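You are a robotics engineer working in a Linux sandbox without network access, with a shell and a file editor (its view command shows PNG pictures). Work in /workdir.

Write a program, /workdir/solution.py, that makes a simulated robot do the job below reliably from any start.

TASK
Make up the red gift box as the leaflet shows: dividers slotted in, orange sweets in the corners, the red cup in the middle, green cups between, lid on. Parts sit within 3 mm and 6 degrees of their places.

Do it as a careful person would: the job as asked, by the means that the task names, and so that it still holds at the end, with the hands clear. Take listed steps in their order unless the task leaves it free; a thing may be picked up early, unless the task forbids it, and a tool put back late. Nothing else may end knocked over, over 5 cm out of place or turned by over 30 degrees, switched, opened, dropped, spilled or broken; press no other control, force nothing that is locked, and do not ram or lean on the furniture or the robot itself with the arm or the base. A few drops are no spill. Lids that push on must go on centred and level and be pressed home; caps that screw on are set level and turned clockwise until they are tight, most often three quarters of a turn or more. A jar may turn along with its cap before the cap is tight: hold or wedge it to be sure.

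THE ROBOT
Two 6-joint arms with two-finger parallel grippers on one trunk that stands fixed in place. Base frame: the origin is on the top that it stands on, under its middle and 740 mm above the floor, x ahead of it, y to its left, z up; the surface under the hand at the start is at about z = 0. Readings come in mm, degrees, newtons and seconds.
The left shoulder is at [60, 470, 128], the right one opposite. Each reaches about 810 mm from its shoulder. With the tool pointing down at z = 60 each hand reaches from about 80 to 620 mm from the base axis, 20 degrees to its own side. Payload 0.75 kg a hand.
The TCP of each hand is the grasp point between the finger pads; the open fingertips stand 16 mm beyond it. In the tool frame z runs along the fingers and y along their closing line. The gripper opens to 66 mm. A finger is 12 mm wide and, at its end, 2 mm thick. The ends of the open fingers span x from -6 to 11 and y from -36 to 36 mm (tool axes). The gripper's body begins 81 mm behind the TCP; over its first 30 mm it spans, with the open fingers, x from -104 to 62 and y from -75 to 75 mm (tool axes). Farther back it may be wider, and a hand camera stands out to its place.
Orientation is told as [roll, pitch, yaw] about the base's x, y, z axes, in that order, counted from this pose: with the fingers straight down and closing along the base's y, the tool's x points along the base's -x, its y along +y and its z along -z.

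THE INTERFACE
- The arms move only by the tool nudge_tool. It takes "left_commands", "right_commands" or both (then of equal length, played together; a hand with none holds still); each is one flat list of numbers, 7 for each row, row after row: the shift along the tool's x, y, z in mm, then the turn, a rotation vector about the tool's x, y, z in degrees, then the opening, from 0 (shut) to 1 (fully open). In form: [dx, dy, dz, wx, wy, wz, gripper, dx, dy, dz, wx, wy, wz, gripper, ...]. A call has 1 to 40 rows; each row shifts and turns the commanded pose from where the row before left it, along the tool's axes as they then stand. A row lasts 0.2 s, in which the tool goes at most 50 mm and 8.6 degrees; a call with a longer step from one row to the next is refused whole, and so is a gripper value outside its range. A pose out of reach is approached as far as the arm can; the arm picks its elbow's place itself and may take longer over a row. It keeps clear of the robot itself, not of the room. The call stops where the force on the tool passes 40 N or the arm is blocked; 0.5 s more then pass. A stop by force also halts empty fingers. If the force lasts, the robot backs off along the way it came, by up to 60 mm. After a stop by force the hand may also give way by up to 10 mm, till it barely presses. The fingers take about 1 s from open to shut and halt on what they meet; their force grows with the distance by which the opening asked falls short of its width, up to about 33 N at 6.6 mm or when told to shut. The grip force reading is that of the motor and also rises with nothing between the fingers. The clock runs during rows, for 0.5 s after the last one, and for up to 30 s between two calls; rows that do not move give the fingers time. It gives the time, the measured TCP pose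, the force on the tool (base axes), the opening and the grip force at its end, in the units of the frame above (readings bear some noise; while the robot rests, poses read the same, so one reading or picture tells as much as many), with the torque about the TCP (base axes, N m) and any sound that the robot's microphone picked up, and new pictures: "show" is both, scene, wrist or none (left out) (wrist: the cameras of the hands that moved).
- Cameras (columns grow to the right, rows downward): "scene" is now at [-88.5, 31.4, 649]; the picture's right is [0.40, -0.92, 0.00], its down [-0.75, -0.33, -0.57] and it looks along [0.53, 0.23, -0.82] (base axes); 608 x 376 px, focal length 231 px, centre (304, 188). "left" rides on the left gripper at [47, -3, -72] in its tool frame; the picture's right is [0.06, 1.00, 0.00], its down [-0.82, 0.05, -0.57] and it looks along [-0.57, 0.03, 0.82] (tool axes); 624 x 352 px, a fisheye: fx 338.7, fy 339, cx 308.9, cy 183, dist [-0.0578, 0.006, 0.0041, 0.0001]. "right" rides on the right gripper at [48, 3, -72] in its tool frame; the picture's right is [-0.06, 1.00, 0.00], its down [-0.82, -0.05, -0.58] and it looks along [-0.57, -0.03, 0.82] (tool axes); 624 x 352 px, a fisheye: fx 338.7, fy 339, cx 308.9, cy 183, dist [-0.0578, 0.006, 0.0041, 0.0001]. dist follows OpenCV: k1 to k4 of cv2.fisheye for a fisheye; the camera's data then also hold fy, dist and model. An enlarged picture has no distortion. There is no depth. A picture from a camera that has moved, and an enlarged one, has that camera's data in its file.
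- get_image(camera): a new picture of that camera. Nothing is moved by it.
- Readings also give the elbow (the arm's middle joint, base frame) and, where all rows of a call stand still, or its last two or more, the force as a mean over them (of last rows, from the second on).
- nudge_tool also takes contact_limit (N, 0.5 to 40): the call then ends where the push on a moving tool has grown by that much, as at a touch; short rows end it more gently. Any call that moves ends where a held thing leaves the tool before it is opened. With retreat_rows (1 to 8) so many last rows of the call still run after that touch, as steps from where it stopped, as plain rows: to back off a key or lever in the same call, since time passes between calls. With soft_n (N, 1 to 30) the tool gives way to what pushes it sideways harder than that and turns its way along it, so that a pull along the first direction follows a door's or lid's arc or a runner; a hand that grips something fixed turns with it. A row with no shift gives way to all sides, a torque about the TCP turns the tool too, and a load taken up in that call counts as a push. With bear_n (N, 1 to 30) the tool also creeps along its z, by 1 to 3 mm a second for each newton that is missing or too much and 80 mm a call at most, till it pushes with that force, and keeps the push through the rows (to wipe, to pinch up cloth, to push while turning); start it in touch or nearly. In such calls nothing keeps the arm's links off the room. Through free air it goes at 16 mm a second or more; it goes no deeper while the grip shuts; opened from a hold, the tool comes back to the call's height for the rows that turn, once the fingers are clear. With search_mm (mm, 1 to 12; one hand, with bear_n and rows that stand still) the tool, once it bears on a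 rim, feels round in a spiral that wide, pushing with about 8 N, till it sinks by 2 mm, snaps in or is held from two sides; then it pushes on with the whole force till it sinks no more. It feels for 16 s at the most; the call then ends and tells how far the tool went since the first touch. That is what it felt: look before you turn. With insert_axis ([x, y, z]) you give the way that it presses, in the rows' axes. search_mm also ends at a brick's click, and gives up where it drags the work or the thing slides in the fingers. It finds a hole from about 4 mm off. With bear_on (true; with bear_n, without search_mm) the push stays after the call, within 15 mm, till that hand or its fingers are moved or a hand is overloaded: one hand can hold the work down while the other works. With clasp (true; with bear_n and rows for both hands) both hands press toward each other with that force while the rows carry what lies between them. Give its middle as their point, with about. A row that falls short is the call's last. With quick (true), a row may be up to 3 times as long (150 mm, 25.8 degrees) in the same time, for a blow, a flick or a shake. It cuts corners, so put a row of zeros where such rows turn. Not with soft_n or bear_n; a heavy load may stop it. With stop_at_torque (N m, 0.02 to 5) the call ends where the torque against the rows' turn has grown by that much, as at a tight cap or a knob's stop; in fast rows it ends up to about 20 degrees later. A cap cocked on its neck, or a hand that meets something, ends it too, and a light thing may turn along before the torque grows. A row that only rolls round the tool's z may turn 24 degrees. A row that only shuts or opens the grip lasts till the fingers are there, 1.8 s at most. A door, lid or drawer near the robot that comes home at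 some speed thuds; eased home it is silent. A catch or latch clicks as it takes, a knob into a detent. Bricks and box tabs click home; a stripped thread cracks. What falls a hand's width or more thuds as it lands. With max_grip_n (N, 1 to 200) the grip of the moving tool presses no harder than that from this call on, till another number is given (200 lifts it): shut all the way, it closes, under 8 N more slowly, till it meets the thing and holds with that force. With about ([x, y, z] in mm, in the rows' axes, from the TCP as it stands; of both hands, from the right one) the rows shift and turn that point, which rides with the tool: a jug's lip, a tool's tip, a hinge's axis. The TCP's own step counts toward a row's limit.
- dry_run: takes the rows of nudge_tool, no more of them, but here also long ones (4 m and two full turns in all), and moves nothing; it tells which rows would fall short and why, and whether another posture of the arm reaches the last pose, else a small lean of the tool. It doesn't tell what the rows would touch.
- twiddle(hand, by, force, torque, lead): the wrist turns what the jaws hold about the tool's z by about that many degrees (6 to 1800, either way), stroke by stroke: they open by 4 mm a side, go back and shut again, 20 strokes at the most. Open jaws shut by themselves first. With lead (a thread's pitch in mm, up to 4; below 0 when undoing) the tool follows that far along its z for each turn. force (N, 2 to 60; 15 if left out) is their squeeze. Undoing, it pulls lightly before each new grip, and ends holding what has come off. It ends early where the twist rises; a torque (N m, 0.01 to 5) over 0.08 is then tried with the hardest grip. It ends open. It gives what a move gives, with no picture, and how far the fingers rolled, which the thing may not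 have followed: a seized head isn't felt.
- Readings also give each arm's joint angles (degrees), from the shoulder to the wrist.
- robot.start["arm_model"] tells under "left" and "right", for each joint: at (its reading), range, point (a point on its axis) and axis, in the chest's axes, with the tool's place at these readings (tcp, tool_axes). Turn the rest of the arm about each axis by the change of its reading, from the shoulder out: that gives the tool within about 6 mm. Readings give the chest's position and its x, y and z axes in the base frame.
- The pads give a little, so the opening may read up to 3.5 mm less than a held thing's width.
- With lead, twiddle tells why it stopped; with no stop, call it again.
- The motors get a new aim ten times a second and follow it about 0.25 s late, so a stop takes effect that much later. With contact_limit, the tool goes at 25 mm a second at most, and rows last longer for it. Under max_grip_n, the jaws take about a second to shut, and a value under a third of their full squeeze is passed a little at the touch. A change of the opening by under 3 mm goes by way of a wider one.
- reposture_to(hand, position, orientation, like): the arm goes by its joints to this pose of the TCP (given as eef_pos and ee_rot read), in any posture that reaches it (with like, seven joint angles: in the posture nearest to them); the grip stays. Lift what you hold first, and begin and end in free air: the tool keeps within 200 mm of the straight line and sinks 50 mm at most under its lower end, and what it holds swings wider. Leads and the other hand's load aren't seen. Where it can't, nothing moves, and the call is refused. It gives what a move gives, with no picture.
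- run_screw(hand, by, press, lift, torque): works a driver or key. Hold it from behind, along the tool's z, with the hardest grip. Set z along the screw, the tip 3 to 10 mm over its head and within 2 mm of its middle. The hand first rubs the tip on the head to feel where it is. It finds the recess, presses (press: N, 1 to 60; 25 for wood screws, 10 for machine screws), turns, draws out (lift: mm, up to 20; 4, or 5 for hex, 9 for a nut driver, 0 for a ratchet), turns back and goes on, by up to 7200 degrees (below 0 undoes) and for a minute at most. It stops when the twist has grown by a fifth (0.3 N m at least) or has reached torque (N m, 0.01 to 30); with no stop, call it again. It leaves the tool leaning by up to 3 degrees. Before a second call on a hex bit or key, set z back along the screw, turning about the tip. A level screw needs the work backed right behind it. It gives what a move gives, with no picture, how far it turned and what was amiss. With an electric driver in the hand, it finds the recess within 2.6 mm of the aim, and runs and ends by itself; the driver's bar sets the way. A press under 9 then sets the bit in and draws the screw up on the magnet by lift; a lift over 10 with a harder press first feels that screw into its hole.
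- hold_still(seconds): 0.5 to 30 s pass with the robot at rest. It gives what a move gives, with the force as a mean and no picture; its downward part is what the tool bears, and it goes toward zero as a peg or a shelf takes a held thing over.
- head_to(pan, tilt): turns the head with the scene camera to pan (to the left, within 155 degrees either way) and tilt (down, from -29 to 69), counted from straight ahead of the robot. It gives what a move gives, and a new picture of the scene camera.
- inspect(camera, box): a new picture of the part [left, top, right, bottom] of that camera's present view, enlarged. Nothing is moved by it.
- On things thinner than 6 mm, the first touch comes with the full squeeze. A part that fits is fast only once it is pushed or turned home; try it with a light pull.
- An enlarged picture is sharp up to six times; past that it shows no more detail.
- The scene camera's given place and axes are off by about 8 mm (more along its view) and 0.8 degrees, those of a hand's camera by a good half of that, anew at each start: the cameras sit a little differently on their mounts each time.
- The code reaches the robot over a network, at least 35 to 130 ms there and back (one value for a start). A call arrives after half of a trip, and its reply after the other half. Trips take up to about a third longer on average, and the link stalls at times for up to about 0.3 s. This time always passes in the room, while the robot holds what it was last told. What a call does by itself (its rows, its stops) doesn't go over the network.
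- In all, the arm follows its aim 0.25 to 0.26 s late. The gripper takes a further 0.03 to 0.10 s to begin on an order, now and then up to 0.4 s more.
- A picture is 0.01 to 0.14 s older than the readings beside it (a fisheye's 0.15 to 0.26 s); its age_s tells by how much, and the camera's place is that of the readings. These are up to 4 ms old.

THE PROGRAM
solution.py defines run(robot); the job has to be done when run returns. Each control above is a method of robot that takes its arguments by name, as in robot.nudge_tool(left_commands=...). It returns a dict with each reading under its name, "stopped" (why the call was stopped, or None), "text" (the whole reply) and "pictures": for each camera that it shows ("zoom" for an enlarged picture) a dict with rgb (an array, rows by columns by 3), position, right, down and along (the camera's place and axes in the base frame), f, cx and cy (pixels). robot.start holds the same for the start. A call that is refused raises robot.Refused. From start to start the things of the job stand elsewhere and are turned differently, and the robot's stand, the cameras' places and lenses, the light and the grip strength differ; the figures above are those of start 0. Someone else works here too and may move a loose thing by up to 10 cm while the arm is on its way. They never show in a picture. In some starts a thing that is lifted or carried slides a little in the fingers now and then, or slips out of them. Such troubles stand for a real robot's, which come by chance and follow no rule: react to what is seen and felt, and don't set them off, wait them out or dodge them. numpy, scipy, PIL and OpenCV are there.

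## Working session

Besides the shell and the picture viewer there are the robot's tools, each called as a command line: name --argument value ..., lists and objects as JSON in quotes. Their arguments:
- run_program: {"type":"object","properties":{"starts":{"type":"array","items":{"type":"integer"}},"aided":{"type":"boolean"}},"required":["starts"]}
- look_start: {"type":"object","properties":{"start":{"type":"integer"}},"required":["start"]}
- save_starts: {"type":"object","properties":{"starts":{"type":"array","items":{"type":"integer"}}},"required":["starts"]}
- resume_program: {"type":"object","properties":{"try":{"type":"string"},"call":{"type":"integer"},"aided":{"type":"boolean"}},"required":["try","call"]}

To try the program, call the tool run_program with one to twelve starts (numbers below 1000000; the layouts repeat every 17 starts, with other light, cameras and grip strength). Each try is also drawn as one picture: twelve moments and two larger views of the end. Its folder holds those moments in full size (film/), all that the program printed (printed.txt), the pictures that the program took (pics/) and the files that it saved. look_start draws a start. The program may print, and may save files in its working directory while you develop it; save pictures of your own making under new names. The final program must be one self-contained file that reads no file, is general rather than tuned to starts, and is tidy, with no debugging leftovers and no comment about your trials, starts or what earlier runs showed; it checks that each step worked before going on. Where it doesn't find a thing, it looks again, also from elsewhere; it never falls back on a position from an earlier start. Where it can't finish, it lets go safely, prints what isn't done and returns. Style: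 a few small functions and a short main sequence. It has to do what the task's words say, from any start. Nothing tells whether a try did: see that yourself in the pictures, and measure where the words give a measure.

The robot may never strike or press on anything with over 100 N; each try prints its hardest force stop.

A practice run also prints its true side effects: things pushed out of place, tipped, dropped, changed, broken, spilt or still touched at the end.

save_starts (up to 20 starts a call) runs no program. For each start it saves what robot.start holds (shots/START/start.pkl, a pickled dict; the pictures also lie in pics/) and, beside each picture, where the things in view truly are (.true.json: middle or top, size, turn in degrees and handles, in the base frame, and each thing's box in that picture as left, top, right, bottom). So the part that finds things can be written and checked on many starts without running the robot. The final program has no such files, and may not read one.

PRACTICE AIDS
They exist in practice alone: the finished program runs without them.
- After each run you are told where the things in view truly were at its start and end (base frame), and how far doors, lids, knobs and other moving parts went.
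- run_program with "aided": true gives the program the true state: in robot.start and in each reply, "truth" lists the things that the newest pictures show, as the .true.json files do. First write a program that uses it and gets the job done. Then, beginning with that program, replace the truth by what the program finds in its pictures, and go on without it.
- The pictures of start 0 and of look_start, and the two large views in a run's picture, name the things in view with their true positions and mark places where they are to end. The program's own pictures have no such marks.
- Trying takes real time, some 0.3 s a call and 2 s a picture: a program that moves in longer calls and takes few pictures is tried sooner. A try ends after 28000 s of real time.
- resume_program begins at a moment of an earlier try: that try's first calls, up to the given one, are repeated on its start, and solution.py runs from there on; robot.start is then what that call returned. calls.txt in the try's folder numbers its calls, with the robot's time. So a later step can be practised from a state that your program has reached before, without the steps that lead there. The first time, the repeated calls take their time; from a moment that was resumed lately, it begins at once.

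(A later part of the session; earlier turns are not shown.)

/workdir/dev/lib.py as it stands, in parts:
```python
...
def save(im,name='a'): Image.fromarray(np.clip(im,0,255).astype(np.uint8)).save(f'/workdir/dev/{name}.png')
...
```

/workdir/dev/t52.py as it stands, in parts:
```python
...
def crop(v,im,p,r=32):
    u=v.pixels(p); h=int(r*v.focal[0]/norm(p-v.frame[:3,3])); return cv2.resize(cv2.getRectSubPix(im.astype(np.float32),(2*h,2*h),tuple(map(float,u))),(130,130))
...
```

View /workdir/runs/033_start226/pics/000_scene.png

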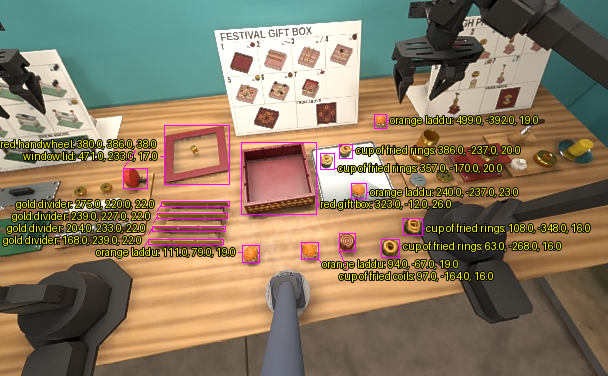

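```bash
cd /workdir && cat src/p3_arm.py src/p4_bench.py src/p5_dividers.py
```

```text
# ---------------------------------------------------------------- arms
# A hand's frame lies between the fingertips: z runs back up the fingers, y along their closing line and
# x away from the camera. With the fingers straight down and no yaw it is parallel to the base frame.

TIPS_IN_TOOL = pose((3, 0, 16), pitch=180)
SINKING_LEAD = np.array([0, -0.05, -0.3, 0, 0, 0])
RISING_LEAD = np.array([0, -1.5, -0.9, 0, 0, 0])
TRAVEL_Z = 110.0


class Arm:
    """One arm, driven in joint space so that its joints' friction and its readings' errors can be offset."""

    def __init__(self, robot, side, readings):
        self.robot, self.side, self.readings = robot, side, readings
        model = robot.start["arm_model"][side]
        chain = np.array([model["point"][1], model["point"][3], model["point"][5], model["tcp"]])
        self.shoulder = chain[0] + robot.start["chest position"]
        self.upper, self.fore, self.palm = norm(np.diff(chain, axis=0), axis=1)
        self.errors, self.sightings = np.zeros(9), []
        self.limits = np.delete(model["range"], 2, axis=0).T
        self.opening, self.lead = FULL_GAP, SINKING_LEAD
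        self.held = self.taken_at = None
        self.lens, self.gains = View(robot.start["pictures"][side]), white_balance(robot.start["pictures"][side])
        self.mount = inv(self.hand) @ self.lens.frame
        self.restart()

    def forward(self, joints):
        elbow = pose(self.shoulder, *joints[:2]) @ pose((self.upper, 0, 0), 0, *joints[2:4])
        return elbow @ pose((self.fore, 0, 0), 0, *joints[4:]) @ pose((self.palm, 0, 0), pitch=90)

    def inverse(self, tool):
        wrist = carry(tool, (0, 0, -self.palm)) - self.shoulder
        bend = np.arccos(min(1, (wrist @ wrist - self.upper ** 2 - self.fore ** 2) / (2 * self.upper * self.fore)))
        lift = np.arcsin(unit(wrist)[2]) + np.arctan2(np.sin(bend), self.upper / self.fore + np.cos(bend))
        arm = np.degrees([np.arctan2(wrist[1], wrist[0]), -lift, bend])
        turn = inv(pose(yaw=arm[0], pitch=arm[1] + arm[2])) @ tool @ pose(pitch=-90)
        return np.r_[arm, Rotation.from_matrix(turn[:3, :3]).as_euler("XYX", degrees=True)]

    def hand_at(self, joints, errors):
        return pose(errors[6:]) @ self.forward(joints + errors[:6]) @ TIPS_IN_TOOL

    def joints_for(self, hand):
        return self.inverse(pose(-self.errors[6:]) @ hand @ inv(TIPS_IN_TOOL)) - self.errors[:6]

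    def reaches(self, *hands):
        """Whether these poses keep all joints off their ends, and the elbow and the wrist bent."""
        joints = np.array([self.joints_for(hand) for hand in hands])
        return ((joints > self.limits[0] + 4) & (joints < self.limits[1] - 4)).all() and joints[:, 2::2].min() > 22

    @property
    def joints(self):
        tool = pose(self.readings[self.side + "_eef_pos"], *self.readings[self.side + "_ee_rot"][::-1])
        return self.inverse(tool @ pose(pitch=180))

    @property
    def gap(self):
        return self.readings[self.side + "_finger_gap"]

    @property
    def hand(self):
        return self.hand_at(self.joints, self.errors)

    @property
    def load(self):
        """The pose of the thing in the fingers."""
        return self.hand @ self.held

    def restart(self):
        """Give the arm an absolute aim where it stands, from which the relative rows can be counted."""
        self.aim = self.joints + SINKING_LEAD
        tool = self.forward(self.aim) @ pose(pitch=180)
        angles = Rotation.from_matrix(tool[:3, :3]).as_euler("xyz", degrees=True)
        self.readings.update(self.robot.reposture_to(
            hand=self.side, position=tool[:3, 3].tolist(), orientation=angles.tolist(),
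            like=list(self.readings[self.side + "_joint angles"])))

    def play(self, path, **options):
        """Command these joint angles, one row each."""
        tools = [self.forward(joints) for joints in [self.aim, *path]]
        rows = [[*untwist(inv(a) @ b), self.opening / FULL_GAP] for a, b in zip(tools, tools[1:])]
        for first in range(0, len(rows), 40):
            commands = {self.side + "_commands": np.ravel(rows[first:first + 40]).tolist()}
            reply = self.robot.nudge_tool(**commands, **options)
            self.readings.update(reply)
            if "left the tool" in reply["text"]:
                self.held = None
            if reply["stopped"] or "out of reach" in reply["text"]:
                self.restart()
                raise Trouble(reply["stopped"] or "the hand fell short of its aim")
        self.aim = path[-1]

    def line(self, *hands, step=12.0):
        """Move the hand through these poses along straight lines."""
        path = []
        for start, end in zip([self.hand, *hands], hands):
            change = untwist(inv(start) @ end)
            count = int(max(norm(change[:3]) / step, norm(change[3:]) / 3)) + 1
            path += [self.joints_for(start @ twist(change * (row + 1) / count)) for row in range(count)]
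        self.play(path + self.lead)

    def slide(self, height, lead, step):
        heights = np.linspace(0, height, int(abs(height) / step) + 2)[1:]
        self.play([lead + self.joints_for(raised(self.hand, rise)) for rise in heights])

    def lift(self, height):
        self.slide(height, np.where(RISING_LEAD, RISING_LEAD, self.aim - self.joints), 8)

    def sink(self, depth):
        self.slide(-depth, self.aim - self.joints, 4)

    def is_at(self, hand, within):
        miss = carry(pose(yaw=-yaw_of(hand)), (self.hand - hand)[:3, 3])
        return (abs(miss) < within).all() and abs(untwist(inv(hand) @ self.hand)[3:]).max() < 0.5 * within[1]

    def hop(self, joints):
        """A rise of shoulder and elbow, with the wrist turned so that the fingertips go straight up."""
        def change(wrist):
            return np.r_[0, -2.5, -1.2, wrist, 0]

        def drift(wrist):
            return (self.hand_at(joints + change(wrist), self.errors) - self.hand_at(joints, self.errors))[:2, 3]

        return change(least_squares(drift, (0, 2)).x)

    def settle(self, hand, within):
        """Bring the hand there. Friction is only even while it sinks, so each correction begins with a hop."""
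        self.line(hand, step=8)
        goal = self.joints_for(hand)
        for _ in range(8):
            if self.is_at(hand, within):
                return
            self.play(goal + self.lead + np.outer((1, 1, 0.5, 0), self.hop(goal)))
            self.lead = (self.lead + 0.5 * (goal - self.joints)).clip(-1.3, 0.7)

    def swing(self, hand):
        """Go there by the joints. The wrist rolls at the end of the way that is farther from the worktop's edges."""
        goal, path = self.joints_for(hand) + SINKING_LEAD, [self.aim]
        roll_first = abs(self.hand[0, 3] - 270) < abs(hand[0, 3] - 270)
        extra = np.r_[np.zeros(5), (goal - self.aim)[5] - (goal - self.aim)[5].clip(-45, 45)]
        for joints in (self.aim + extra if roll_first else goal - extra, goal):
            tools = [self.forward(between) for between in np.linspace(path[-1], joints, 9)]
            steps = np.array([untwist(inv(a) @ b) for a, b in zip(tools, tools[1:])])
            count = int(8 * max(norm(steps[:, :3], axis=1).max() / 35, norm(steps[:, 3:], axis=1).max() / 8)) + 1
            path += list(np.linspace(path[-1], joints, count + 1)[1:])
        self.lead = SINKING_LEAD
        self.play(path[1:] + [goal])

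    def go(self, hand):
        """Rise clear of the work, cross over and come down to this pose."""
        if self.hand[2, 3] < TRAVEL_Z - 12:
            self.lift(TRAVEL_Z - self.hand[2, 3])
        self.swing(raised(hand, max(0, TRAVEL_Z - hand[2, 3])))
        if hand[2, 3] < TRAVEL_Z:
            self.line(hand, hand)

    def park(self):
        """Get out of the scene camera's and the other arm's way."""
        home = pose((300, self.shoulder[1] * 1.05, 230))
        if distance(self.hand, home) > 50:
            self.go(pose((260, self.shoulder[1] * 0.5, 200), yaw=-np.sign(self.shoulder[1]) * 45))
            self.swing(home)
            self.restart()

    def grip(self, opening, force=200):
        self.opening = opening
        self.play([self.aim] * 3, max_grip_n=force)

    def take(self, thing, widths, force=200):
        """Shut the fingers on the thing at this pose, and tell whether they halt between these widths."""
        self.grip(0, force)
        if widths[0] < self.gap < widths[1]:
            self.held, self.taken_at = inv(self.hand) @ thing, self.hand
        return self.held is not None

    def let_go(self, margin=12):
        """Open by this much, draw back and open fully."""
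        self.held = None
        self.grip(min(self.gap + margin, FULL_GAP))
        self.lift(50)
        self.grip(FULL_GAP)

    def put_back(self):
        """Return a held thing to where it was taken from."""
        if self.held is not None:
            self.go(raised(self.taken_at, 30))
            self.settle(self.taken_at, (1, 1, 2))
            self.let_go()

    def view(self, point=None, radius=0.0):
        """A picture from the hand's camera, enlarged round a point if one is given."""
        if point is None:
            picture = self.robot.get_image(camera=self.side)["pictures"][self.side]
        else:
            whole = self.lens
            whole.frame = self.hand @ self.mount
            middle = whole.pixels(point)
            half = min(radius * whole.focal[0] / norm(point - whole.frame[:3, 3]), whole.size[1] / 2)
            middle = middle.clip(half, whole.size - half)
            box = [int(value) for value in (*(middle - half), *(middle + half))]
            picture = self.robot.inspect(camera=self.side, box=box)["pictures"]["zoom"]
        return View(picture, self.gains, self.hand @ self.mount, (self.hand, self.gap))

    def look_round(self):
        """Pictures of this arm's half of the worktop from several places."""
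        side, back, views = np.sign(self.shoulder[1]), self.hand, []
        for x, y, yaw in ((370, 270, 0), (190, 240, 0), (170, 270, -90)):
            self.go(pose((x, side * y, 220), side * yaw, 20))
            views.append(self.view())
        self.go(back)
        return views

    def find_fingers(self):
        """Work out where the camera sits from how it sees the open fingers."""
        view = self.view()
        view.fingers = None
        found = max((fit([view], FINGERS, self.hand @ pose((0.4 * depth, 0, -depth)), (8, 8, 8, 0.3, 0.3, 0.3), 40)
                     for depth in (-8, 0, 8)), key=lambda result: result.share)
        if found.share > 0.75:
            self.mount = inv(found.frame) @ view.frame

    def learn(self, hand):
        """Refit the joints' and the shoulder's errors to all sightings so far, this true hand pose among them."""
        if self.sightings and distance(hand, self.hand) > 20:
            raise Trouble("the box is no longer where it was")
        self.sightings.append((self.joints, inv(hand)))
        weights = np.r_[np.full(len(self.sightings) - 1, len(self.sightings) ** -0.5), 3]

        def misses(errors):
            off = [weight * untwist(seen @ self.hand_at(joints, errors)) / (2, 2, 2, 0.5, 0.5, 0.5)
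                   for weight, (joints, seen) in zip(weights, self.sightings)]
            return np.concatenate([*off, errors / (1.5, 1.5, 2, 3, 3, 3, 6, 6, 3)])

        self.errors = least_squares(misses, self.errors).x


# ---------------------------------------------------------------- the worktop

ON_TABLE = (8, 8, 0.01, 0.01, 0.01, 3)


def square(frame, half, z):
    return carry(frame, grid((-half, half), (-half, half), [z]).reshape(-1, 3))


def corner_offsets(frame, place):
    """How far the corners of the box or the lid are at most from where they would be at this place."""
    return abs(square(inv(place) @ frame, BOX_HALF, 0) - square(pose(), BOX_HALF, 0)).max(0)


class Bench:
    """Both arms, the scene camera and the box that they all refer to."""

    def __init__(self, robot):
        self.robot, readings = robot, dict(robot.start)
        self.arms = self.left, self.right = Arm(robot, "left", readings), Arm(robot, "right", readings)
        self.correction, self.box = np.eye(4), None
        self.sweets, self.placed, self.tall, self.spots, self.failures, self.first_views = [], [], [], [], [], []
        picture = robot.head_to(pan=0, tilt=62)["pictures"]["scene"]
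        self.scene, self.gains = View(picture), white_balance(picture)

    def view(self, points):
        """The scene camera's picture, enlarged round these points."""
        pixels = self.scene.pixels(carry(inv(self.correction), points)).clip(0, self.scene.size)
        box = [int(value) for value in (*pixels.min(0), *pixels.max(0))]
        view = View(self.robot.inspect(camera="scene", box=box)["pictures"]["zoom"], self.gains)
        view.frame = self.correction @ view.frame
        return view

    def park(self):
        for arm in self.arms:
            arm.park()

    def surveys(self):
        """Sets of views of the worktop: first the scene camera's, then those of each free hand."""
        yield [self.view(grid(xs, ys, [20]).reshape(-1, 3))
               for xs in ((-70, 260), (230, 640)) for ys in ((-500, 20), (-20, 500))]
        for arm in self.arms:
            if arm.held is None:
                yield from ([view] for view in arm.look_round())

    def find(self, shape, levels=(0,), spread=ON_TABLE, share=0.65):
        """The poses at which the shape shows, one after the other, until there are no more."""
        for views in self.surveys():
            for level in levels:
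                for frame in likely_places(views, shape, level, 20):
                    found = fit(views, shape, frame, spread, 8)
                    if found.share > share:
                        yield found.frame
        raise Trouble(f"no fitting {shape.name} is in sight")

    def failures_at(self, frame):
        return sum(norm((hand - frame)[:2, 3]) < 15 for hand in self.failures)

    def is_outside(self, point):
        return abs(carry(inv(self.box), point)[:2]).max() > BOX_HALF + 10

    def box_view(self):
        """A close view of the box, which also keeps its pose up to date."""
        for _ in range(2):
            view = self.view(square(self.box, 120, RIM_Z))
            found = fit([view], BOX, self.box, ON_TABLE, 12)
            if found.share > 0.3:
                self.box = found.frame
                return view
            moved = next(self.find(BOX, share=0.3))
            self.box = moved @ pose(yaw=90 * round((yaw_of(self.box) - yaw_of(moved)) / 90))
        raise Trouble("the box is not in sight")

    def level_on_box(self):
        """Find the box and set the scene camera right by it, since its rim is level and of known height."""
        loose = (15, 15, 10, 1, 1, 3)
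        rough = next(self.find(BOX, spread=loose))
        seen = fit([self.view(square(rough, 120, RIM_Z))], BOX, rough, loose, 25).frame
        self.box = pose((*seen[:2, 3], 0), yaw_of(seen))
        self.correction = self.box @ inv(seen) @ self.correction

    def sight(self, arm):
        """Tell the arm where its hand truly is, from how its camera sees the box."""
        found = fit([arm.view()], BOX, self.box, (20, 20, 15, 4, 4, 4), 25 if arm.sightings else 60)
        if found.share > 0.55:
            arm.learn(self.box @ inv(found.frame) @ arm.hand)

    def circle_box(self, arm):
        """Let the hand see the box from several sides."""
        heading = np.degrees(np.arctan2(*(self.box[:2, 3] - arm.shoulder[:2])[::-1]))
        for turn, back, pitch in ((0, 70, 0), (-100, 20, 10), (100, 20, 10), (0, 130, -30)):
            hand = pose(self.box[:3, 3], heading + turn) @ pose((-back, 0, 130), pitch=pitch)
            if arm.reaches(hand):
                arm.go(hand)
                self.sight(arm)
        arm.park()
        if not arm.sightings:
            raise Trouble(f"the {arm.side} hand does not see the box")

    def calibrate(self):
        """Tie the scene camera and both hands to the box, which has to stand still meanwhile."""
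        for arm in self.arms:
            arm.errors, arm.sightings = np.zeros(9), []
            arm.find_fingers()
            arm.park()
        self.level_on_box()
        at_first = self.box
        for arm in self.arms:
            self.circle_box(arm)
        self.box_view()
        if corner_offsets(self.box, at_first).max() > 2:
            raise Trouble("the box is no longer where it was")


# ---------------------------------------------------------------- dividers

ROCKING = (0.05, 0.05, 5, 0.01, 4, 0.02)


def watch_box(bench):
    """Put the right hand's camera where it sees the box across a corner."""
    bench.left.park()
    bench.box_view()
    post = bench.box @ pose(yaw=62) @ pose((-165, 0, 175), pitch=-35)
    if not bench.right.is_at(post, (25, 25, 25)):
        bench.right.go(post)
    bench.sight(bench.right)


def both_views(bench):
    """The box as the scene camera and the watching hand see it."""
    above = bench.box_view()
    aside = bench.right.view(carry(bench.box, (0, 0, RIM_Z)), 135)
    found = fit([aside], BOX, bench.box, (3, 3, 3, 0.5, 0.5, 0.5), 12)
    if found.share < 0.3:
        raise Trouble("the right hand does not see the box")
    aside.frame = bench.box @ inv(found.frame) @ aside.frame
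    return [above, aside]


def end_offsets(divider, place):
    """How far the ends of a divider's lower edge are from where they would be at this place."""
    ends = DIVIDER_HALF * [(1, 0, -1), (-1, 0, -1)]
    return carry(inv(place) @ divider, ends) - ends


def find_divider(bench, upward):
    for rough in bench.find(DIVIDER, [RACK_Z]):
        if bench.is_outside(rough[:3, 3]):
            view = bench.view(square(rough, 75, 14))
            divider, share = max((fit([view], DIVIDER, rough @ pose((shift, 0, 0)), ON_TABLE, 20)
                                  for shift in sorted(range(-40, 41, 8), key=abs)), key=lambda result: result.share)
            if share > 0.7 and notches_up(view, divider) == upward:
                return divider @ pose(yaw=180)


def take_divider(arm, divider):
    hold = pose((0, 0, -1), pitch=-15)
    arm.go(raised(divider @ hold, 50))
    found = fit([arm.view()], DIVIDER, divider, (8, 8, 1, 0.3, 0.3, 3), 40)
    if found.share < 0.6:
        raise Trouble("the divider is no longer where it was")
    arm.grip(22)
    arm.settle(found.frame @ hold, (2, 1, 2))
    if not arm.take(found.frame, (1, 6)):
        raise Trouble("the fingers missed the divider")
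    arm.lift(45)


def see_held(bench, shape, spread):
    """See where the divider is in the fingers, in which it may have rocked."""
    arm, views = bench.left, both_views(bench)
    found = max((fit(views, shape, arm.load @ pose(pitch=rock), spread, 12) for rock in (0, -5, 5, -10, 10)),
                key=lambda result: result.share)
    if found.share < 0.25:
        raise Trouble("the divider is not where the fingers should hold it")
    arm.held = inv(arm.hand) @ found.frame


def line_up(bench, slot):
    """Hold the divider just over its grooves."""
    arm = bench.left
    for _ in range(4):
        see_held(bench, LIFTED_DIVIDER, (6, 6, 6, 1, 4, 3))
        above = raised(bench.box @ slot, RIM_Z - FLOOR_Z + 3.5)
        if (abs(end_offsets(arm.load, above)) < (0.6, 1.4, 2.5)).all():
            return
        arm.settle(above @ inv(arm.held), (0.45, 0.8, 1.5))


def slide_down(bench, slot):
    """Lower the divider in stages for as long as both ends follow, and tell how far they then are from home."""
    arm = bench.left
    for height in (40, 33, 16, -2):
        arm.sink((arm.load - slot)[2, 3] - height)
        see_held(bench, SLOTTED_DIVIDER, ROCKING)
        ends = norm(end_offsets(arm.load, bench.box @ slot), axis=1)
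        if np.ptp(ends) > 7 or ends.max() > height + 4.5:
            break
    return ends


def slide_in(bench, slot):
    """Slide the held divider down its grooves. If an end catches, draw it out and aim afresh."""
    arm, shift = bench.left, -0.3
    arm.go(raised(bench.box @ slot, 60) @ inv(arm.held))
    for _ in range(6):
        line_up(bench, slot @ pose((shift, 0, 0)))
        ends = slide_down(bench, slot)
        if ends.max() < 10:
            return arm.let_go()
        shift = -0.6 * np.sign(ends[0] - ends[1])
        arm.lift(56 - end_offsets(arm.load, bench.box @ slot)[:, 2].min())
    raise Trouble("the divider does not go into its grooves")


def is_slotted(bench, slot):
    watch_box(bench)
    found = fit(both_views(bench), SLOTTED_DIVIDER, bench.box @ slot, (0.05, 0.3, 3, 0.01, 1, 0.1), 8)
    return found.share > 0.4 and abs(end_offsets(found.frame, bench.box @ slot)).max() < 3


def put_divider(bench, slot, upward):
    """Fill this slot with a divider whose notches point up, or down."""
    if is_slotted(bench, slot):
        return
    if bench.left.held is None:
        take_divider(bench.left, find_divider(bench, upward))
    slide_in(bench, slot)
    if not is_slotted(bench, slot):
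        raise Trouble("the divider is not seated")
```

```bash
cd /workdir && cat src/p6_sweets.py src/p7_lid.py src/p8_main.py; cat dev/rec.py
```

```text
# ---------------------------------------------------------------- sweets

LEAN = 22.0
SWEET_FORCE = 10
WIDE = 56.0
UPRIGHT = (0.01, 0.01, 0.01)
FINGER_POINTS = np.array([(x * (5 + 0.3 * up), y * (3 + 0.5 * up), up)
                          for up in (0, 4, 8, 13, 20, 30, 40, 50, 60) for x in (-1, 1) for y in (-1, 1)])
BODY_POINTS = np.array([(x, y * half, z) for y in (-1, -0.5, 0, 0.5, 1)
                        for x, half, z in ((104, 35, 97), (65, 35, 97), (30, 75, 97), (0, 75, 82), (-30, 75, 97),
                                           (-62, 15, 82), (104, 35, 115), (104, 35, 135), (104, 35, 160), (0, 40, 240))])

FILLING_ORDER = [(RED_CUP, 0, 0), (GREEN_CUP, 1, 0), (GREEN_CUP, 0, 1), (GREEN_CUP, 0, -1), (GREEN_CUP, -1, 0),
                 (LADDU, 1, 1), (LADDU, 1, -1), (LADDU, -1, 1), (LADDU, -1, -1)]

Grasp = namedtuple("Grasp", "score arm sweet hold", defaults=[-np.inf, None, None, None])


def sweet_hold(kind, yaw, lean):
    """The hand's pose on a sweet that stands at the origin."""
    if kind is LADDU:
        return pose((0, 0, 19.5), yaw, lean) @ pose((-2, 0, 0))
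    return pose((0, 0, 23), yaw, lean)


def loose_sweets(bench, views):
    """The kind and pose of each sweet that stands outside the box, but for places where grasps have failed twice."""
    for frame in likely_places(views, ANY_SWEET, 2, 45):
        view = central_view(views, frame[:3, 3])
        kind = kind_of_sweet(view, frame)
        if kind and bench.is_outside(frame[:3, 3]):
            found = fit([view], kind, frame, (8, 8, 1, *UPRIGHT), 10)
            outlined = found.share > (0.48 if kind is LADDU else 0.3)
            if outlined and stands_upright(view, kind, found) and bench.failures_at(found.frame) < 2:
                yield kind, found.frame


def free_spots(views):
    """Bare places on the worktop between the robot and the box."""
    for spot in grid(range(90, 200, 25), range(-180, 151, 30), [0]).reshape(-1, 3):
        view = central_view(views, spot)
        if view.shows(spot) and view.part(wood, spot, 35) > 0.985:
            yield pose(spot)


def take_stock(bench, views):
    bench.first_views = bench.first_views or views
    bench.sweets = [*loose_sweets(bench, views), *((kind, bench.box @ cell) for kind, cell in bench.placed)]
    bench.spots = list(free_spots(views))
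    bench.tall = [place for place in tall_things(views) if bench.is_outside(place)
                  and all(distance(pose(place), sweet) > 40 for _, sweet in bench.sweets)]


def cell_at(x, y):
    return pose((x * CELL_PITCH, y * CELL_PITCH, FLOOR_Z))


def cell_under(bench, sweet):
    return cell_at(*np.round(middle_of(inv(bench.box) @ sweet)[:2] / CELL_PITCH).clip(-1, 1))


def room_at_box(bench, points, sweet):
    """How near these points come to the box or, for a sweet inside it, to its walls and the dividers round its cell."""
    local = carry(inv(bench.box), points)
    across, height = abs(local[:, :2]).max(1), local[:, 2]
    if bench.is_outside(middle_of(sweet)):
        return np.maximum(across - BOX_HALF, height - RIM_Z).min()
    in_cell = abs(local[:, :2] - cell_under(bench, sweet)[:2, 3]).max(1)
    return min(np.maximum(LINING_HALF - across, height - RIM_Z).min(),
               np.maximum(GROOVE - DIVIDER_HALF[1] - in_cell, height - FLOOR_Z - 2 * DIVIDER_HALF[2]).min())


def room_for(bench, hand, sweet, opening):
    """How near the hand comes to the worktop, the box, the mast, the arms' bases, tall things and other sweets."""
    points = carry(hand, np.vstack([FINGER_POINTS + np.sign(FINGER_POINTS) * (0, opening / 2, 0), BODY_POINTS]))
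    posts = np.array([(0, 0, 45, 700), *((*arm.shoulder[:2], 115, 200) for arm in bench.arms),
                      *((*place[:2], 18, 118) for place in bench.tall),
                      *((*other[:2, 3], 23, 42) for _, other in bench.sweets if other is not sweet)])[:, None]
    to_posts = np.maximum(norm(points[:, :2] - posts[..., :2], axis=2) - posts[..., 2], points[:, 2] - posts[..., 3])
    return min(to_posts.min(), room_at_box(bench, points, sweet), points[:, 2].min())


def grasp_score(bench, arm, hand, sweet, opening):
    """The room round the hand, less marks for being out beyond the work and for being like a grasp that failed."""
    if not arm.reaches(hand, raised(hand, TRAVEL_Z - 20)):
        return -np.inf
    work = np.vstack([square(bench.box, BOX_HALF, 0), [(120, -300, 0), (120, 300, 0), (400, -250, 0)]])
    work = cv2.convexHull(work[:, :2].astype(np.float32))
    beyond = [max(0, -cv2.pointPolygonTest(work, point[:2].tolist(), True)) for point in carry(hand, BODY_POINTS)]
    repeats = sum(norm(untwist(inv(hand) @ failure)) < 40 for failure in bench.failures)
    marks = 0.1 * np.mean(beyond) + 0.01 * abs(arm.joints_for(hand)[5]) + 6 * repeats
    return min(room_for(bench, hand, sweet, opening), 14) - marks


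def best_grasp(bench, arms, kind, sweets, lean):
    holds = [sweet_hold(kind, yaw, lean) for yaw in range(0, 360, 15)]
    grasps = [Grasp(grasp_score(bench, arm, sweet @ hold, sweet, WIDE), arm, sweet, hold)
              for arm, sweet, hold in product(arms, sweets, holds)]
    return max([Grasp(), *grasps], key=lambda grasp: grasp.score)


def best_relay(bench, takers, kind, sweets):
    """A score, and the grasps with which a hand picks a sweet up and sets it down where a taker can grip it well."""
    takes, best = [best_grasp(bench, takers, kind, [spot], LEAN) for spot in bench.spots], (-np.inf, None, None)
    for arm, lean in product(bench.arms, (0, 11, 22, 33, 44)):
        pick = best_grasp(bench, [arm], kind, sweets, lean)
        for take in takes:
            if min(pick.score, take.score) > best[0]:
                put = best_grasp(bench, [arm], kind, [take.sweet], lean)
                score = min(pick.score, put.score, take.score) + (put.score + take.score - 28 - abs(lean - LEAN)) / 10
                best = max(best, (score, pick, put), key=lambda relay: relay[0])
    return best


def grip_sweet(arm, sweet, hand, opening, narrowest=34.9):
    """Grip the sweet and tell whether the fingers have it at its widest part."""
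    arm.grip(opening)
    arm.settle(backed_off(hand, 20), (1.5, 1.5, 4))
    arm.settle(hand, (1.2, 1.5, 1.2))
    if arm.take(sweet, (narrowest, 46), SWEET_FORCE):
        arm.held[1, 3] = 0
        return True
    arm.let_go(opening - arm.gap)
    return False


def take_sweet(bench, kind, grasp):
    _, arm, sweet, hold = grasp
    bench.failures.append(sweet @ hold)
    for lower in (0, 3):
        arm.go(raised(sweet @ hold, 38))
        sweet, share = fit([arm.view()], kind, sweet, (10, 10, 4, *UPRIGHT), 50)
        if share < (0.55 if kind is LADDU else 0.45):
            raise Trouble(f"the {kind.name} does not stand where it was seen")
        if grip_sweet(arm, sweet, raised(sweet @ hold, -lower), WIDE):
            bench.failures.pop()
            return arm
    raise Trouble(f"the fingers missed the {kind.name}")


def set_down(kind, grasp):
    arm, hand = grasp.arm, grasp.sweet @ grasp.hold
    body = body_of(kind, arm.held)
    arm.go(raised(hand, 12 - carry(hand, body)[:, 2].min()))
    arm.sink(carry(arm.hand, body)[:, 2].min() + 1)
    arm.let_go()


def fallen_sweet(bench, kind, views):
    """The pose of what looks most like a sweet of this kind that was not there at first and is not accounted for."""
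    def is_unknown(frame):
        return all(norm(middle_of(frame) - middle_of(sweet)) > 30 for _, sweet in bench.sweets)

    before, best, top = dict(zip(views, bench.first_views)), None, 0.15
    changed = ANY_SWEET._replace(colour=lambda view: ramp(abs(view.rgb - before[view].rgb).max(2), 10, 40))
    cells = [bench.box @ cell_at(x, y) for _, x, y in FILLING_ORDER]
    for frame in filter(is_unknown, [*cells, *likely_places(views, changed, 4, 8 + 2 * len(bench.placed))]):
        view = central_view(views, frame[:3, 3])
        sweet, share = fit_tipped([view], kind, frame, (18, 18, 4), 180)
        gain = share - max(0.1, likeness(before[view], kind, frame)(sweet))
        gain -= 0.05 * bench.failures_at(pose(middle_of(sweet)))
        if gain > top and is_unknown(sweet):
            best, top = sweet, gain
    return best


def tipped_grasp(bench, arm, kind, sweet):
    """A grasp on a fallen sweet and its opening: with room, square on, deep, and fit for turning it upright."""
    def weigh(yaw, pitch, roll, depth):
        turn = pose(middle_of(sweet), yaw, pitch, roll)
        body = body_of(kind, inv(turn) @ sweet)
        touched = [body[across > across.max() - 1] for across in (body[:, 1], -body[:, 1])]
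        first, second = (spot.mean(0) for spot in touched)
        hand = turn @ pose((*(first + second)[:2] / 2, min(spot[:, 2].max() for spot in touched) - 4 - depth))
        opening = np.ptp(body[:, 1]) + 3
        score = grasp_score(bench, arm, hand, sweet, opening)
        to_turn = np.degrees(np.arccos(hand[:3, 2] @ sweet[:3, 2]))
        marks = 0.3 * norm((first - second)[::2]) + 0.1 * max(0, to_turn - 50) + 6 * abs(hand[:3, 1] @ sweet[:3, 2])
        score += 2 * min(0, room_for(bench, hand, sweet, opening)) + 0.6 * depth - 0.05 * abs(roll) - marks
        return Grasp(max(score, -100), arm, sweet, inv(sweet) @ hand), opening

    return weigh(*search(lambda trial: weigh(*trial)[0].score, (180, 50, 30, 7))[1])


def views_round(bench, arm, sweet, yaw):
    """Close pictures of a sweet: the scene camera's, then this hand's from both sides and from this direction."""
    views = [bench.view(square(pose(middle_of(sweet)), 55, 0))]
    for turn in (-90, 90, 0):
        for lean in (LEAN, 0, -LEAN):
            post = pose(middle_of(sweet), yaw + turn, lean) @ pose((-35, 0, 95))
            if arm.reaches(post) and room_for(bench, post, sweet, FULL_GAP) > 12:
                arm.go(post)
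                bench.sight(arm)
                views.append(arm.view(middle_of(sweet), 55))
                break
    return views


def take_fallen(bench, kind, sweet):
    """Grip a fallen sweet. Tell with which arm, and the sweet's pose."""
    bench.failures.append(pose(middle_of(sweet)))
    _, arm, _, hold = max((tipped_grasp(bench, arm, kind, sweet)[0] for arm in bench.arms), key=lambda g: g.score)
    views = views_round(bench, arm, sweet, yaw_of(sweet @ hold))
    sweet, share = fit_tipped(views, kind, raised(sweet, 15), (25, 25, 25), 180)
    (score, _, _, hold), opening = tipped_grasp(bench, arm, kind, sweet)
    if share < 0.25 or score < -60:
        raise Trouble(f"no fallen {kind.name} can be gripped there")
    opening += np.clip(room_for(bench, sweet @ hold, sweet, opening), 0, 12)
    arm.grip(opening)
    arm.go(backed_off(sweet @ hold, 28))
    seen = fit_tipped([*views, arm.view()], kind, sweet, (8, 8, 8), 5).frame
    if not grip_sweet(arm, seen, seen @ hold, opening, 27):
        bench.failures[-1] = sweet @ hold
        raise Trouble(f"the fingers missed the fallen {kind.name}")
    bench.failures.clear()
    return arm, sweet


def recover(bench, kind, sweet):
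    """Draw a fallen sweet away from its cell's sides or else set it on a bare spot, turned toward upright."""
    arm, sweet = take_fallen(bench, kind, sweet)
    to_middle = middle_of(bench.box @ cell_under(bench, sweet)) - middle_of(sweet)
    if 5 < norm(to_middle[:2]) < 15 and abs(to_middle[2]) < 8:
        arm.settle(pose((*to_middle[:2], 3)) @ arm.hand, (1.5, 1.5, 2))
        return arm.let_go(6)
    lean = np.degrees(np.arctan2(-arm.held[0, 2], arm.held[2, 2]))
    put = best_grasp(bench, [arm], kind, bench.spots, np.clip(lean, -50, 44))
    if put.arm is None:
        raise Trouble(f"there is no bare spot for the fallen {kind.name}")
    set_down(kind, put)


def fetch_sweet(bench, kind, takers):
    """Let a taker grip the handiest sweet of this kind and tell which, or else first put one where a taker can."""
    for number, views in enumerate(bench.surveys()):
        take_stock(bench, views)
        sweets = [frame for its_kind, frame in bench.sweets if its_kind is kind]
        if number == 0 and len(sweets) < sum(its_kind is kind for its_kind, _, _ in FILLING_ORDER):
            fallen = fallen_sweet(bench, kind, views)
            if fallen is not None:
                return recover(bench, kind, fallen)
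        sweets = [frame for frame in sweets if bench.is_outside(frame[:3, 3])]
        direct = best_grasp(bench, takers, kind, sweets, LEAN)
        if sweets and direct.score < 6:
            score, pick, put = best_relay(bench, takers, kind, sweets)
            if score > direct.score + 6:
                take_sweet(bench, kind, pick)
                return set_down(kind, put)
        if direct.arm:
            return take_sweet(bench, kind, direct)
    bench.failures.clear()
    raise Trouble(f"no {kind.name} is in sight and in reach")


def cell_hold(arm, kind, box, cell):
    """The hand's pose on a sweet in this cell: fingers on a diagonal, leaning away from the walls."""
    yaws = [yaw for yaw in (45, 135, 225, 315) if carry(pose(yaw=-yaw), cell[:3, 3])[0] <= -0.5 * norm(cell[:2, 3])]
    for skew in (0, 5, -5, 10, -10):
        holds = [sweet_hold(kind, yaw + skew, LEAN) for yaw in yaws]
        holds = [hold for hold in holds if arm.reaches(box @ cell @ hold, raised(box @ cell @ hold, TRAVEL_Z - 25))]
        if holds:
            return min(holds, key=lambda hold: abs(arm.joints_for(box @ cell @ hold)[5]))
    return None


def cell_opening(kind):
    return 42.5 if kind is LADDU else 45


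def above_dividers(hand, box, kind):
    """The hand, raised so far that the opened fingers have room in a cell's corners."""
    return raised(hand, max(0, box[2, 3] + cell_opening(kind) - 14.5 - hand[2, 3]))


def see_box(bench, arm):
    """A picture from the hand's camera, and the box's pose as this hand sees it."""
    view, hand = arm.view(), arm.hand
    box, share = fit([view], DIVIDED_BOX, bench.box, (5, 5, 4, 0.7, 0.7, 1), 25)
    if share < 0.4:
        raise Trouble("the hand does not see the box")
    arm.learn(bench.box @ inv(box) @ hand)
    view.frame = arm.hand @ arm.mount
    return view, arm.hand @ inv(hand) @ box


def offset_in_cell(view, kind, place):
    """How far from its place a sweet stands; infinite if no upright one shows there."""
    found = fit([view], kind, place, (4, 4, 1, *UPRIGHT), 25)
    if kind is LADDU:
        found = fit([view], LADDU_CASE, found.frame, (1, 1, 1, *UPRIGHT))
    return (inv(place) @ found.frame)[:2, 3] if stands_upright(view, kind, found) else np.inf


def lower_sweet(bench, arm, kind, cell, hold):
    view, box = see_box(bench, arm)
    sweet, share = fit([view], kind, arm.load, (4, 4, 3, *UPRIGHT), 25)
    if share < 0.3:
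        raise Trouble(f"the {kind.name} does not sit upright in the fingers")
    hand = box @ cell @ hold
    hand[:3, 3] += (raised(box @ cell, 2) - hand @ inv(arm.hand) @ sweet)[:3, 3]
    hand = above_dividers(hand, box, kind)
    arm.settle(raised(hand, 30), (1.5, 1.5, 3))
    arm.settle(hand, (0.8, 1, 2))
    arm.let_go(max(4, cell_opening(kind) - arm.gap))


def set_in_cell(bench, arm, kind, cell):
    """Set the sweet down in its cell and take it up again while it is a little off. Tell whether it ends in place."""
    hold = cell_hold(arm, kind, bench.box, cell)
    arm.go(raised(bench.box @ cell @ hold, 58))
    for allowed in (1.7, 1.7, 2, 2.3, 2.6):
        if arm.held is not None:
            lower_sweet(bench, arm, kind, cell, hold)
        view, box = see_box(bench, arm)
        off = offset_in_cell(view, kind, box @ cell)
        if not allowed < norm(off) < 6:
            return norm(off) <= allowed
        sweet = box @ cell @ pose((*off, 0))
        if grip_sweet(arm, sweet, above_dividers(sweet @ hold, box, kind), cell_opening(kind)):
            arm.lift(50)
    raise Trouble(f"the {kind.name} does not stay in the middle of its cell")


def put_sweet(bench, kind, cell):
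    for _ in range(7):
        clear_hands(bench)
        filled = bench.box_view().part(fried, carry(bench.box @ cell, (0, 0, 28)), 9) > 0.5
        takers = [arm for arm in bench.arms if cell_hold(arm, kind, bench.box, cell) is not None]
        for arm in takers[:1] if filled else []:
            if set_in_cell(bench, arm, kind, cell):
                return bench.placed.append((kind, cell))
            arm.park()
        arm = fetch_sweet(bench, kind, takers)
        if arm and set_in_cell(bench, arm, kind, cell):
            return bench.placed.append((kind, cell))
    raise Trouble(f"no hand can bring the {kind.name} to its cell")


# ---------------------------------------------------------------- lid

def knob_hold(arm, lid, box):
    """A hold on the knob, in the lid's frame, with which the hand reaches both the lid and the box."""
    for hold in (pose((0, 0, 17), yaw, pitch) for pitch in (0, -12, -24) for yaw in (-45, -90, 0)):
        if arm.reaches(*(raised(place @ hold, height) for place in (lid, box) for height in (0, TRAVEL_Z - 17))):
            return hold
    raise Trouble("the lid is out of reach")


def take_lid(bench, lid):
    arm = bench.left
    hold = knob_hold(arm, lid, bench.box)
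    arm.go(raised(lid @ hold, 80))
    found = fit([arm.view()], LID, lid, (10, 10, 4, 1, 1, 3), 40)
    if found.share < 0.5:
        raise Trouble("the lid is no longer where it was")
    arm.grip(36)
    arm.settle(found.frame @ hold, (1, 1.5, 2))
    if not arm.take(found.frame, (8, 22)):
        raise Trouble("the fingers missed the knob")


def see_lid(bench, lid):
    views = [bench.view(square(bench.box, 120, RIM_Z)), bench.right.view(carry(bench.box, (0, 0, RIM_Z)), 135)]
    found = fit(views, LID, lid, (6, 6, 6, 3, 3, 3), 25)
    if found.share < 0.35:
        raise Trouble("the lid is not in sight over the box")
    return found.frame


def lower_lid(bench, seat):
    """Hold the lid centred and level just over the rim, then press it home."""
    arm, above = bench.left, raised(seat, LID_RIB + 5)
    arm.go(raised(above, 14) @ inv(arm.held))
    for _ in range(4):
        arm.held = inv(arm.hand) @ see_lid(bench, arm.load)
        if (corner_offsets(arm.load, above) < (1.1, 1.1, 3)).all():
            break
        arm.settle(above @ inv(arm.held), (0.7, 0.8, 1.5))
    arm.sink(arm.load[2, 3] - seat[2, 3] + 4)
    arm.let_go(19)


def put_lid(bench):
    watch_box(bench)
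    if bench.left.held is None:
        take_lid(bench, next(bench.find(LID, (0, RIM_Z), share=0.75)))
    seat = raised(bench.box, RIM_Z - LID_RIB)
    lower_lid(bench, seat)
    bench.left.park()
    lid = see_lid(bench, seat)
    if norm((lid - seat)[:2, 3]) > 2.2 or corner_offsets(lid, seat)[2] > 3:
        take_lid(bench, lid)
        raise Trouble("the lid is not seated")

# ---------------------------------------------------------------- the job

def steps():
    """What there is to do, in the leaflet's order: a name, a function and its arguments."""
    yield "finding the box", Bench.calibrate, ()
    for yaw, side in ((-90, -1), (-90, 1), (0, -1), (0, 1)):
        yield "divider", put_divider, (pose(yaw=yaw) @ pose((0, side * GROOVE, FLOOR_Z + DIVIDER_HALF[2])), yaw != 0)
    for kind, x, y in FILLING_ORDER:
        yield kind.name, put_sweet, (kind, cell_at(x, y))
    yield "lid", put_lid, ()


def attempt(bench, name, step, arguments):
    """Try a step until it works, clearing the view between the tries."""
    for _ in range(7):
        try:
            for arm in bench.arms:
                if arm.held is None and arm.opening < FULL_GAP:
                    arm.let_go(5)
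            step(bench, *arguments)
            return True
        except (Trouble, bench.robot.Refused) as trouble:
            print(f"{name}: {trouble}")
    return False


def clear_hands(bench):
    for arm in bench.arms:
        arm.put_back()
    bench.park()


def run(robot):
    bench = Bench(robot)
    to_do = list(steps())
    while to_do and attempt(bench, *to_do[0]):
        del to_do[0]
    attempt(bench, "hands", clear_hands, ())
    if to_do:
        print("Not done:", ", ".join(name for name, _, _ in to_do))


# ======================= development recorder (not part of the final program)
import sys as _sys, pickle as _pickle, traceback as _tb, time as _time
np.set_printoptions(linewidth=200, formatter={'float': '{:.1f}'.format})
_LOGF = None
_REC = None
def LOG(*a):
    print(f"[{len(_REC.calls)}]", *a, file=_LOGF, flush=True)
class _Recorder:
    def __init__(s, robot):
        s._robot, s.start, s.Refused, s.calls = robot, robot.start, robot.Refused, []
        if 'left' not in s.start['pictures'] or 'right' not in s.start['pictures']:
            global _REC; _REC = s; rs = {c: s.get_image(camera=c) for c in ('left', 'right')}
            s.start = {**s.start, **s.hold_still(seconds=0.5), 'pictures': {c: r['pictures'][c] for c, r in rs.items()}}
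    def __getattr__(s, name):
        def call(**kw):
            try:
                r = getattr(s._robot, name)(**kw)
            except s.Refused as e:
                s.calls.append((name, kw, str(e))); LOG('REFUSED', name, str(e)); raise
            s.calls.append((name, kw, _strip(r)))
            for p in (r.get('pictures') or {}).values(): p['call'] = len(s.calls)
            extra = [l for l in r.get('text', '').split('\n') if not l.startswith(('left_', 'right_', 'time_s', 'chest', 'head pan', 'taken', 'stops so far', 'stopped in', 'left joints allow', 'right joints allow')) and 'times; it has' not in l and l.strip()]
            if extra: LOG('NOTE', name, extra)
            return r
        return call
def _strip(r):
    r = dict(r); r['pictures'] = {c: {k: v for k, v in p.items() if k != 'rgb'} for c, p in (r.get('pictures') or {}).items()}
    return r
_main = run
def run(robot):
    global _LOGF, _REC
    _LOGF = open('log.txt', 'w'); _REC = _Recorder(robot); t0 = _time.time(); c0 = _time.process_time()
    try:
        _main(_REC)
    except Exception:
        LOG(''.join(l for l in _tb.format_exc().splitlines(True) if '~' not in l and '^^' not in l)); print('CRASH', _tb.format_exc()[-150:])
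    finally:
        LOG('real', round(_time.time() - t0), 'cpu', round(_time.process_time() - c0))
        _pickle.dump((_strip(robot.start), _REC.calls), open('rec.pkl', 'wb'))
_fit = fit; _FITS = []; _vinit = View.__init__
def _vinit2(s, picture, gains=1.0, *a):
    _vinit(s, picture, gains, *a); s.call, s.gains = picture.get('call', 0), gains
View.__init__ = _vinit2
_NAMES = {'box': 'red gift box', 'lid': 'window lid', 'divider': 'gold divider', 'red cup': 'cup of fried coils', 'green cup': 'cup of fried rings', 'orange sweet': 'orange laddu'}
def _true(shape, frame):
    T = _REC.calls[-1][2].get('truth') if isinstance(_REC.calls[-1][2], dict) else None
    ts = [t for t in T or [] if t['name'] == _NAMES.get(shape.name)]
    if not ts: return ''
    t = min(ts, key=lambda t: norm(t['centre'] - frame[:3, 3]))
    return 'true %d %d %d y%d t%d' % (*t['centre'], t['yaw'], t['tilt'])
def fit(views, shape, guess, spread, reach=0):
    f = _fit(views, shape, guess, spread, reach)
    quiet = shape is FINGERS or _sys._getframe(1).f_code.co_name in ('loose_sweets', 'both_views', 'box_view', '<genexpr>')
    if len(views) < 4:
        if not quiet or (shape is BOX and f.share < .4): LOG('  fit#%d' % len(_FITS), shape.name, '%.2f' % f.share, untwist(inv(guess) @ f.frame), 'at', f.frame[:3, 3], _true(shape, f.frame))
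        _FITS.append(([k for k, v in globals().items() if v is shape][0], guess, spread, reach, f.frame, [(v.call, v.gains, v.frame, v.fingers) for v in views]))
        _pickle.dump(_FITS, open('fits.pkl', 'wb'))
    return f
if 'end_offsets' in globals():
    _eo = end_offsets
    def end_offsets(*a):
        r = _eo(*a); LOG('    ends', *r); return r
_settle = Arm.settle
def _settle2(s, hand, *a, **k):
    n = len(_REC.calls); r = _settle(s, hand, *a, **k); LOG('    settle', len(_REC.calls) - n, (s.hand - hand)[:3, 3], 'at', hand[:3, 3]); return r
Arm.settle = _settle2
_grip = Arm.grip
def _grip2(s, o, *a):
    _grip(s, o, *a)
    if o == 0: LOG('    grip', s.side, s.gap)
Arm.grip = _grip2
if 'loose_sweets' in globals():
    _ls = loose_sweets
    def loose_sweets(*a):
        r = list(_ls(*a)); LOG('  sweets', *['%s%d,%d' % (x[0].name[0], *x[1][:2, 3]) for x in r]); return r
_bprint = print
def print(*a, **k):
    if 'file' in k: _bprint(*a, **k)
    else: LOG('PRINT', *a)
_steps = steps
def steps():
    L = list(_steps()); return L[:1] + L[1 + globals().get('SKIP', 0):]
_attempt = attempt
def attempt(b, *s):
    LOG('STEP', s[0], *[x[:2, 3] for x in s[2] if isinstance(x, np.ndarray)]); return _attempt(b, *s)
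_clear = clear_hands
def clear_hands(b):
    _clear(b); b.robot.get_image(camera='scene')
_ft = fit_tipped
def fit_tipped(views, kind, guess, shift, turn):
    f = _ft(views, kind, guess, shift, turn); m = middle_of(f.frame)
    if len(views) > 1 or f.share > 0.5: LOG('  tip#%d' % len(_FITS), kind.name[0], len(views), '%.2f' % f.share, m, 'tilt %d' % np.degrees(np.arccos(f.frame[2, 2])), _true(kind, pose(m)) if len(views) > 1 else '')
    _FITS.append(([k for k, v in globals().items() if v is kind][0], guess, shift, turn, f.frame, [(v.call, v.gains, v.frame, v.fingers) for v in views])); _pickle.dump(_FITS, open('fits.pkl', 'wb'))
    return f
_tg = tipped_grasp
def tipped_grasp(bench, arm, kind, sweet):
    g, op = _tg(bench, arm, kind, sweet); h = sweet @ g.hold
    LOG('  PLAN', arm.side, 'score %.1f room %.1f' % (g.score, room_for(bench, h, sweet, op)), 'lean %d' % np.degrees(np.arctan2(-g.hold[2, 0], g.hold[2, 2])), 'hand', Rotation.from_matrix(h[:3, :3]).as_euler('ZYX', degrees=True), 'op %d' % op, 'mid in hand', middle_of(inv(g.hold)), 'in box', middle_of(inv(bench.box) @ sweet))
    return g, op
```

```bash
cd /workdir && ls runs | head -60; ls dev | head -150; ls runs/001*/pics | head
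```

```text
002_start1
003_start11
004_start11
005_start11
006_start1
006_start7
007_start18
007_start21
007_start24
007_start33
007_start39
008_start21
009_start24
010_start24
011_start9
012_start26
013_start29
013_start30
014_start24
015_start26
016_start29
016_start30
017_start26
017_start29
018_start17
018_start19
018_start29
018_start30
019_start19
019_start26
019_start29
019_start30
020_start51
020_start52
020_start54
020_start55
020_start56
020_start57
020_start58
020_start59
020_start61
020_start62
020_start65
020_start66
021_start56
021_start66
022_start68
022_start70
022_start72
022_start73
022_start77
022_start80
022_start83
022_start84
023_start111
023_start114
023_start86
023_start88
023_start90
023_start91
C5.npy
T5.pkl
a.png
b.png
base0.py
cands.pkl
ed.py
ends.py
fake.py
grips.py
handfits.pkl
kin0.py
lib.py
m0.png
m1.png
m2.png
mont.py
moves.py
rec.py
resc.py
score.py
show.py
showt.py
slips.py
src_020
src_026
src_030
surveys.py
sv.py
t1.py
t10.py
t11.py
t12.py
t13.py
t14.py
t15.py
t16.py
t17.py
t18.py
t19.py
t2.py
t20.py
t21.py
t22.py
t23.py
t24.py
t25.py
t26.py
t27.py
t28.py
t29.py
t3.py
t30.py
t31.py
t32.py
t33.py
t34.py
t35.py
t36.py
t37.py
t38.py
t39.py
t4.py
t40.py
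t41.py
t42.py
t43.py
t44.py
t5.py
t50.py
t51.py
t52.py
t53.py
t54.py
t55.py
t56.py
t57.py
t58.py
t59.py
t6.py
t60.py
t61.py
t62.py
t63.py
t64.py
t65.py
t66.py
t67.py
t68.py
t69.py
t7.py
t70.py
t71.py
t72.py
t8.py
t9.py
tile.py
track.py
vis0.py
x1.py
x2.py
x3.py
x4.py
x_cfg.py
x_drop.py
x_drop1.py
x_drop2.py
x_round.py
x_shift.pyls: cannot access 'runs/001*/pics': No such file or directory
```

```bash
cd /workdir && ls runs/002_start1 runs/002_start1/pics | head -40; cat dev/x_shift.py; cat dev/x_cfg.py; cat dev/score.py; cat dev/ends.py; python -c "
from PIL import Image
im=Image.open('runs/033_start226/pics/000_scene.png').crop((205,10,375,145)).resize((1190,945),Image.LANCZOS); im.save('dev/a.png')"
```

```text
runs/002_start1:
pics

runs/002_start1/pics:
000_left.json
000_left.png
000_right.json
000_right.png
000_scene.json
000_scene.png


_sight = Bench.sight; _n = [0]
def _sight2(s, arm):
    _sight(s, arm); LOG('sight', arm.side, len(arm.sightings))
Bench.sight = _sight2
SKIP=0; INSIDE=0.6; EXTRA=10
# score.py RUNPREFIX : judge aided runs from the last truth of each thing; summarise troubles
exec(open('/workdir/dev/lib.py').read())
def judge(T):
    g=lambda n:[t for t in T if t['name']==n]; b=g('red gift box')
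    if not b: return 'no box truth'
    B=pose((*b[0]['centre'][:2],0),wrap(b[0]['yaw'],90)); out=[]; ok=True
    for n,z,places in (('gold divider',20,[(29.5,0),(-29.5,0),(0,29.5),(0,-29.5)]),('cup of fried coils',22,[(0,0)]),('cup of fried rings',22,[(59,0),(0,59),(0,-59),(-59,0)]),('orange laddu',25,[(59,59),(59,-59),(-59,59),(-59,-59)]),('window lid',62.5,[(0,0)])):
        e=[min([norm(carry(inv(B),t['centre'])-(*p,z)) for t in g(n)],default=99) for p in places]; ok&=max(e)<=3 and all(min(t.get('tilt',0),180-t.get('tilt',0))<6 for t in g(n)); out.append('%s %.1f'%(n.split()[-1][:3],max(e)))
    return ('OK  ' if ok else 'FAIL ')+' '.join(out)
if __name__=='__main__':
  for run in sorted(glob.glob('/workdir/runs/%s*'%sys.argv[1])):
    R=Run(os.path.basename(run)); Ts=[c[2].get('truth') or [] for c in R.calls if isinstance(c[2],dict) and c[1].get('camera')=='scene']
    Ts=[T for T in Ts if any(t['name']=='red gift box' for t in T)]
    print(os.path.basename(run),judge(Ts[-1]) if Ts else '',len(R.calls))
    for l in open(run+'/log.txt'):
        if 'PRINT' in l or 'NOTE' in l or 'Error' in l or 'REFUSED' in l: print('    ',l.replace('PRINT ','').replace('; the commanded pose is now the measured one','').strip()[:130])
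# ends.py runs...: crop of the box in the last close scene view before the lid, and the final one
exec(open('/workdir/dev/lib.py').read())
ims=[]
for r in sys.argv[1:]:
    d=glob.glob('/workdir/runs/'+r)[0]
    fs=sorted(glob.glob(d+'/pics/*_zoom.png'),key=lambda f:int(os.path.basename(f).split('_')[0]))
    ims+=[np.array(Image.open(f))[...,:3] for f in fs[-2:]]
save(tile(ims,2))
```

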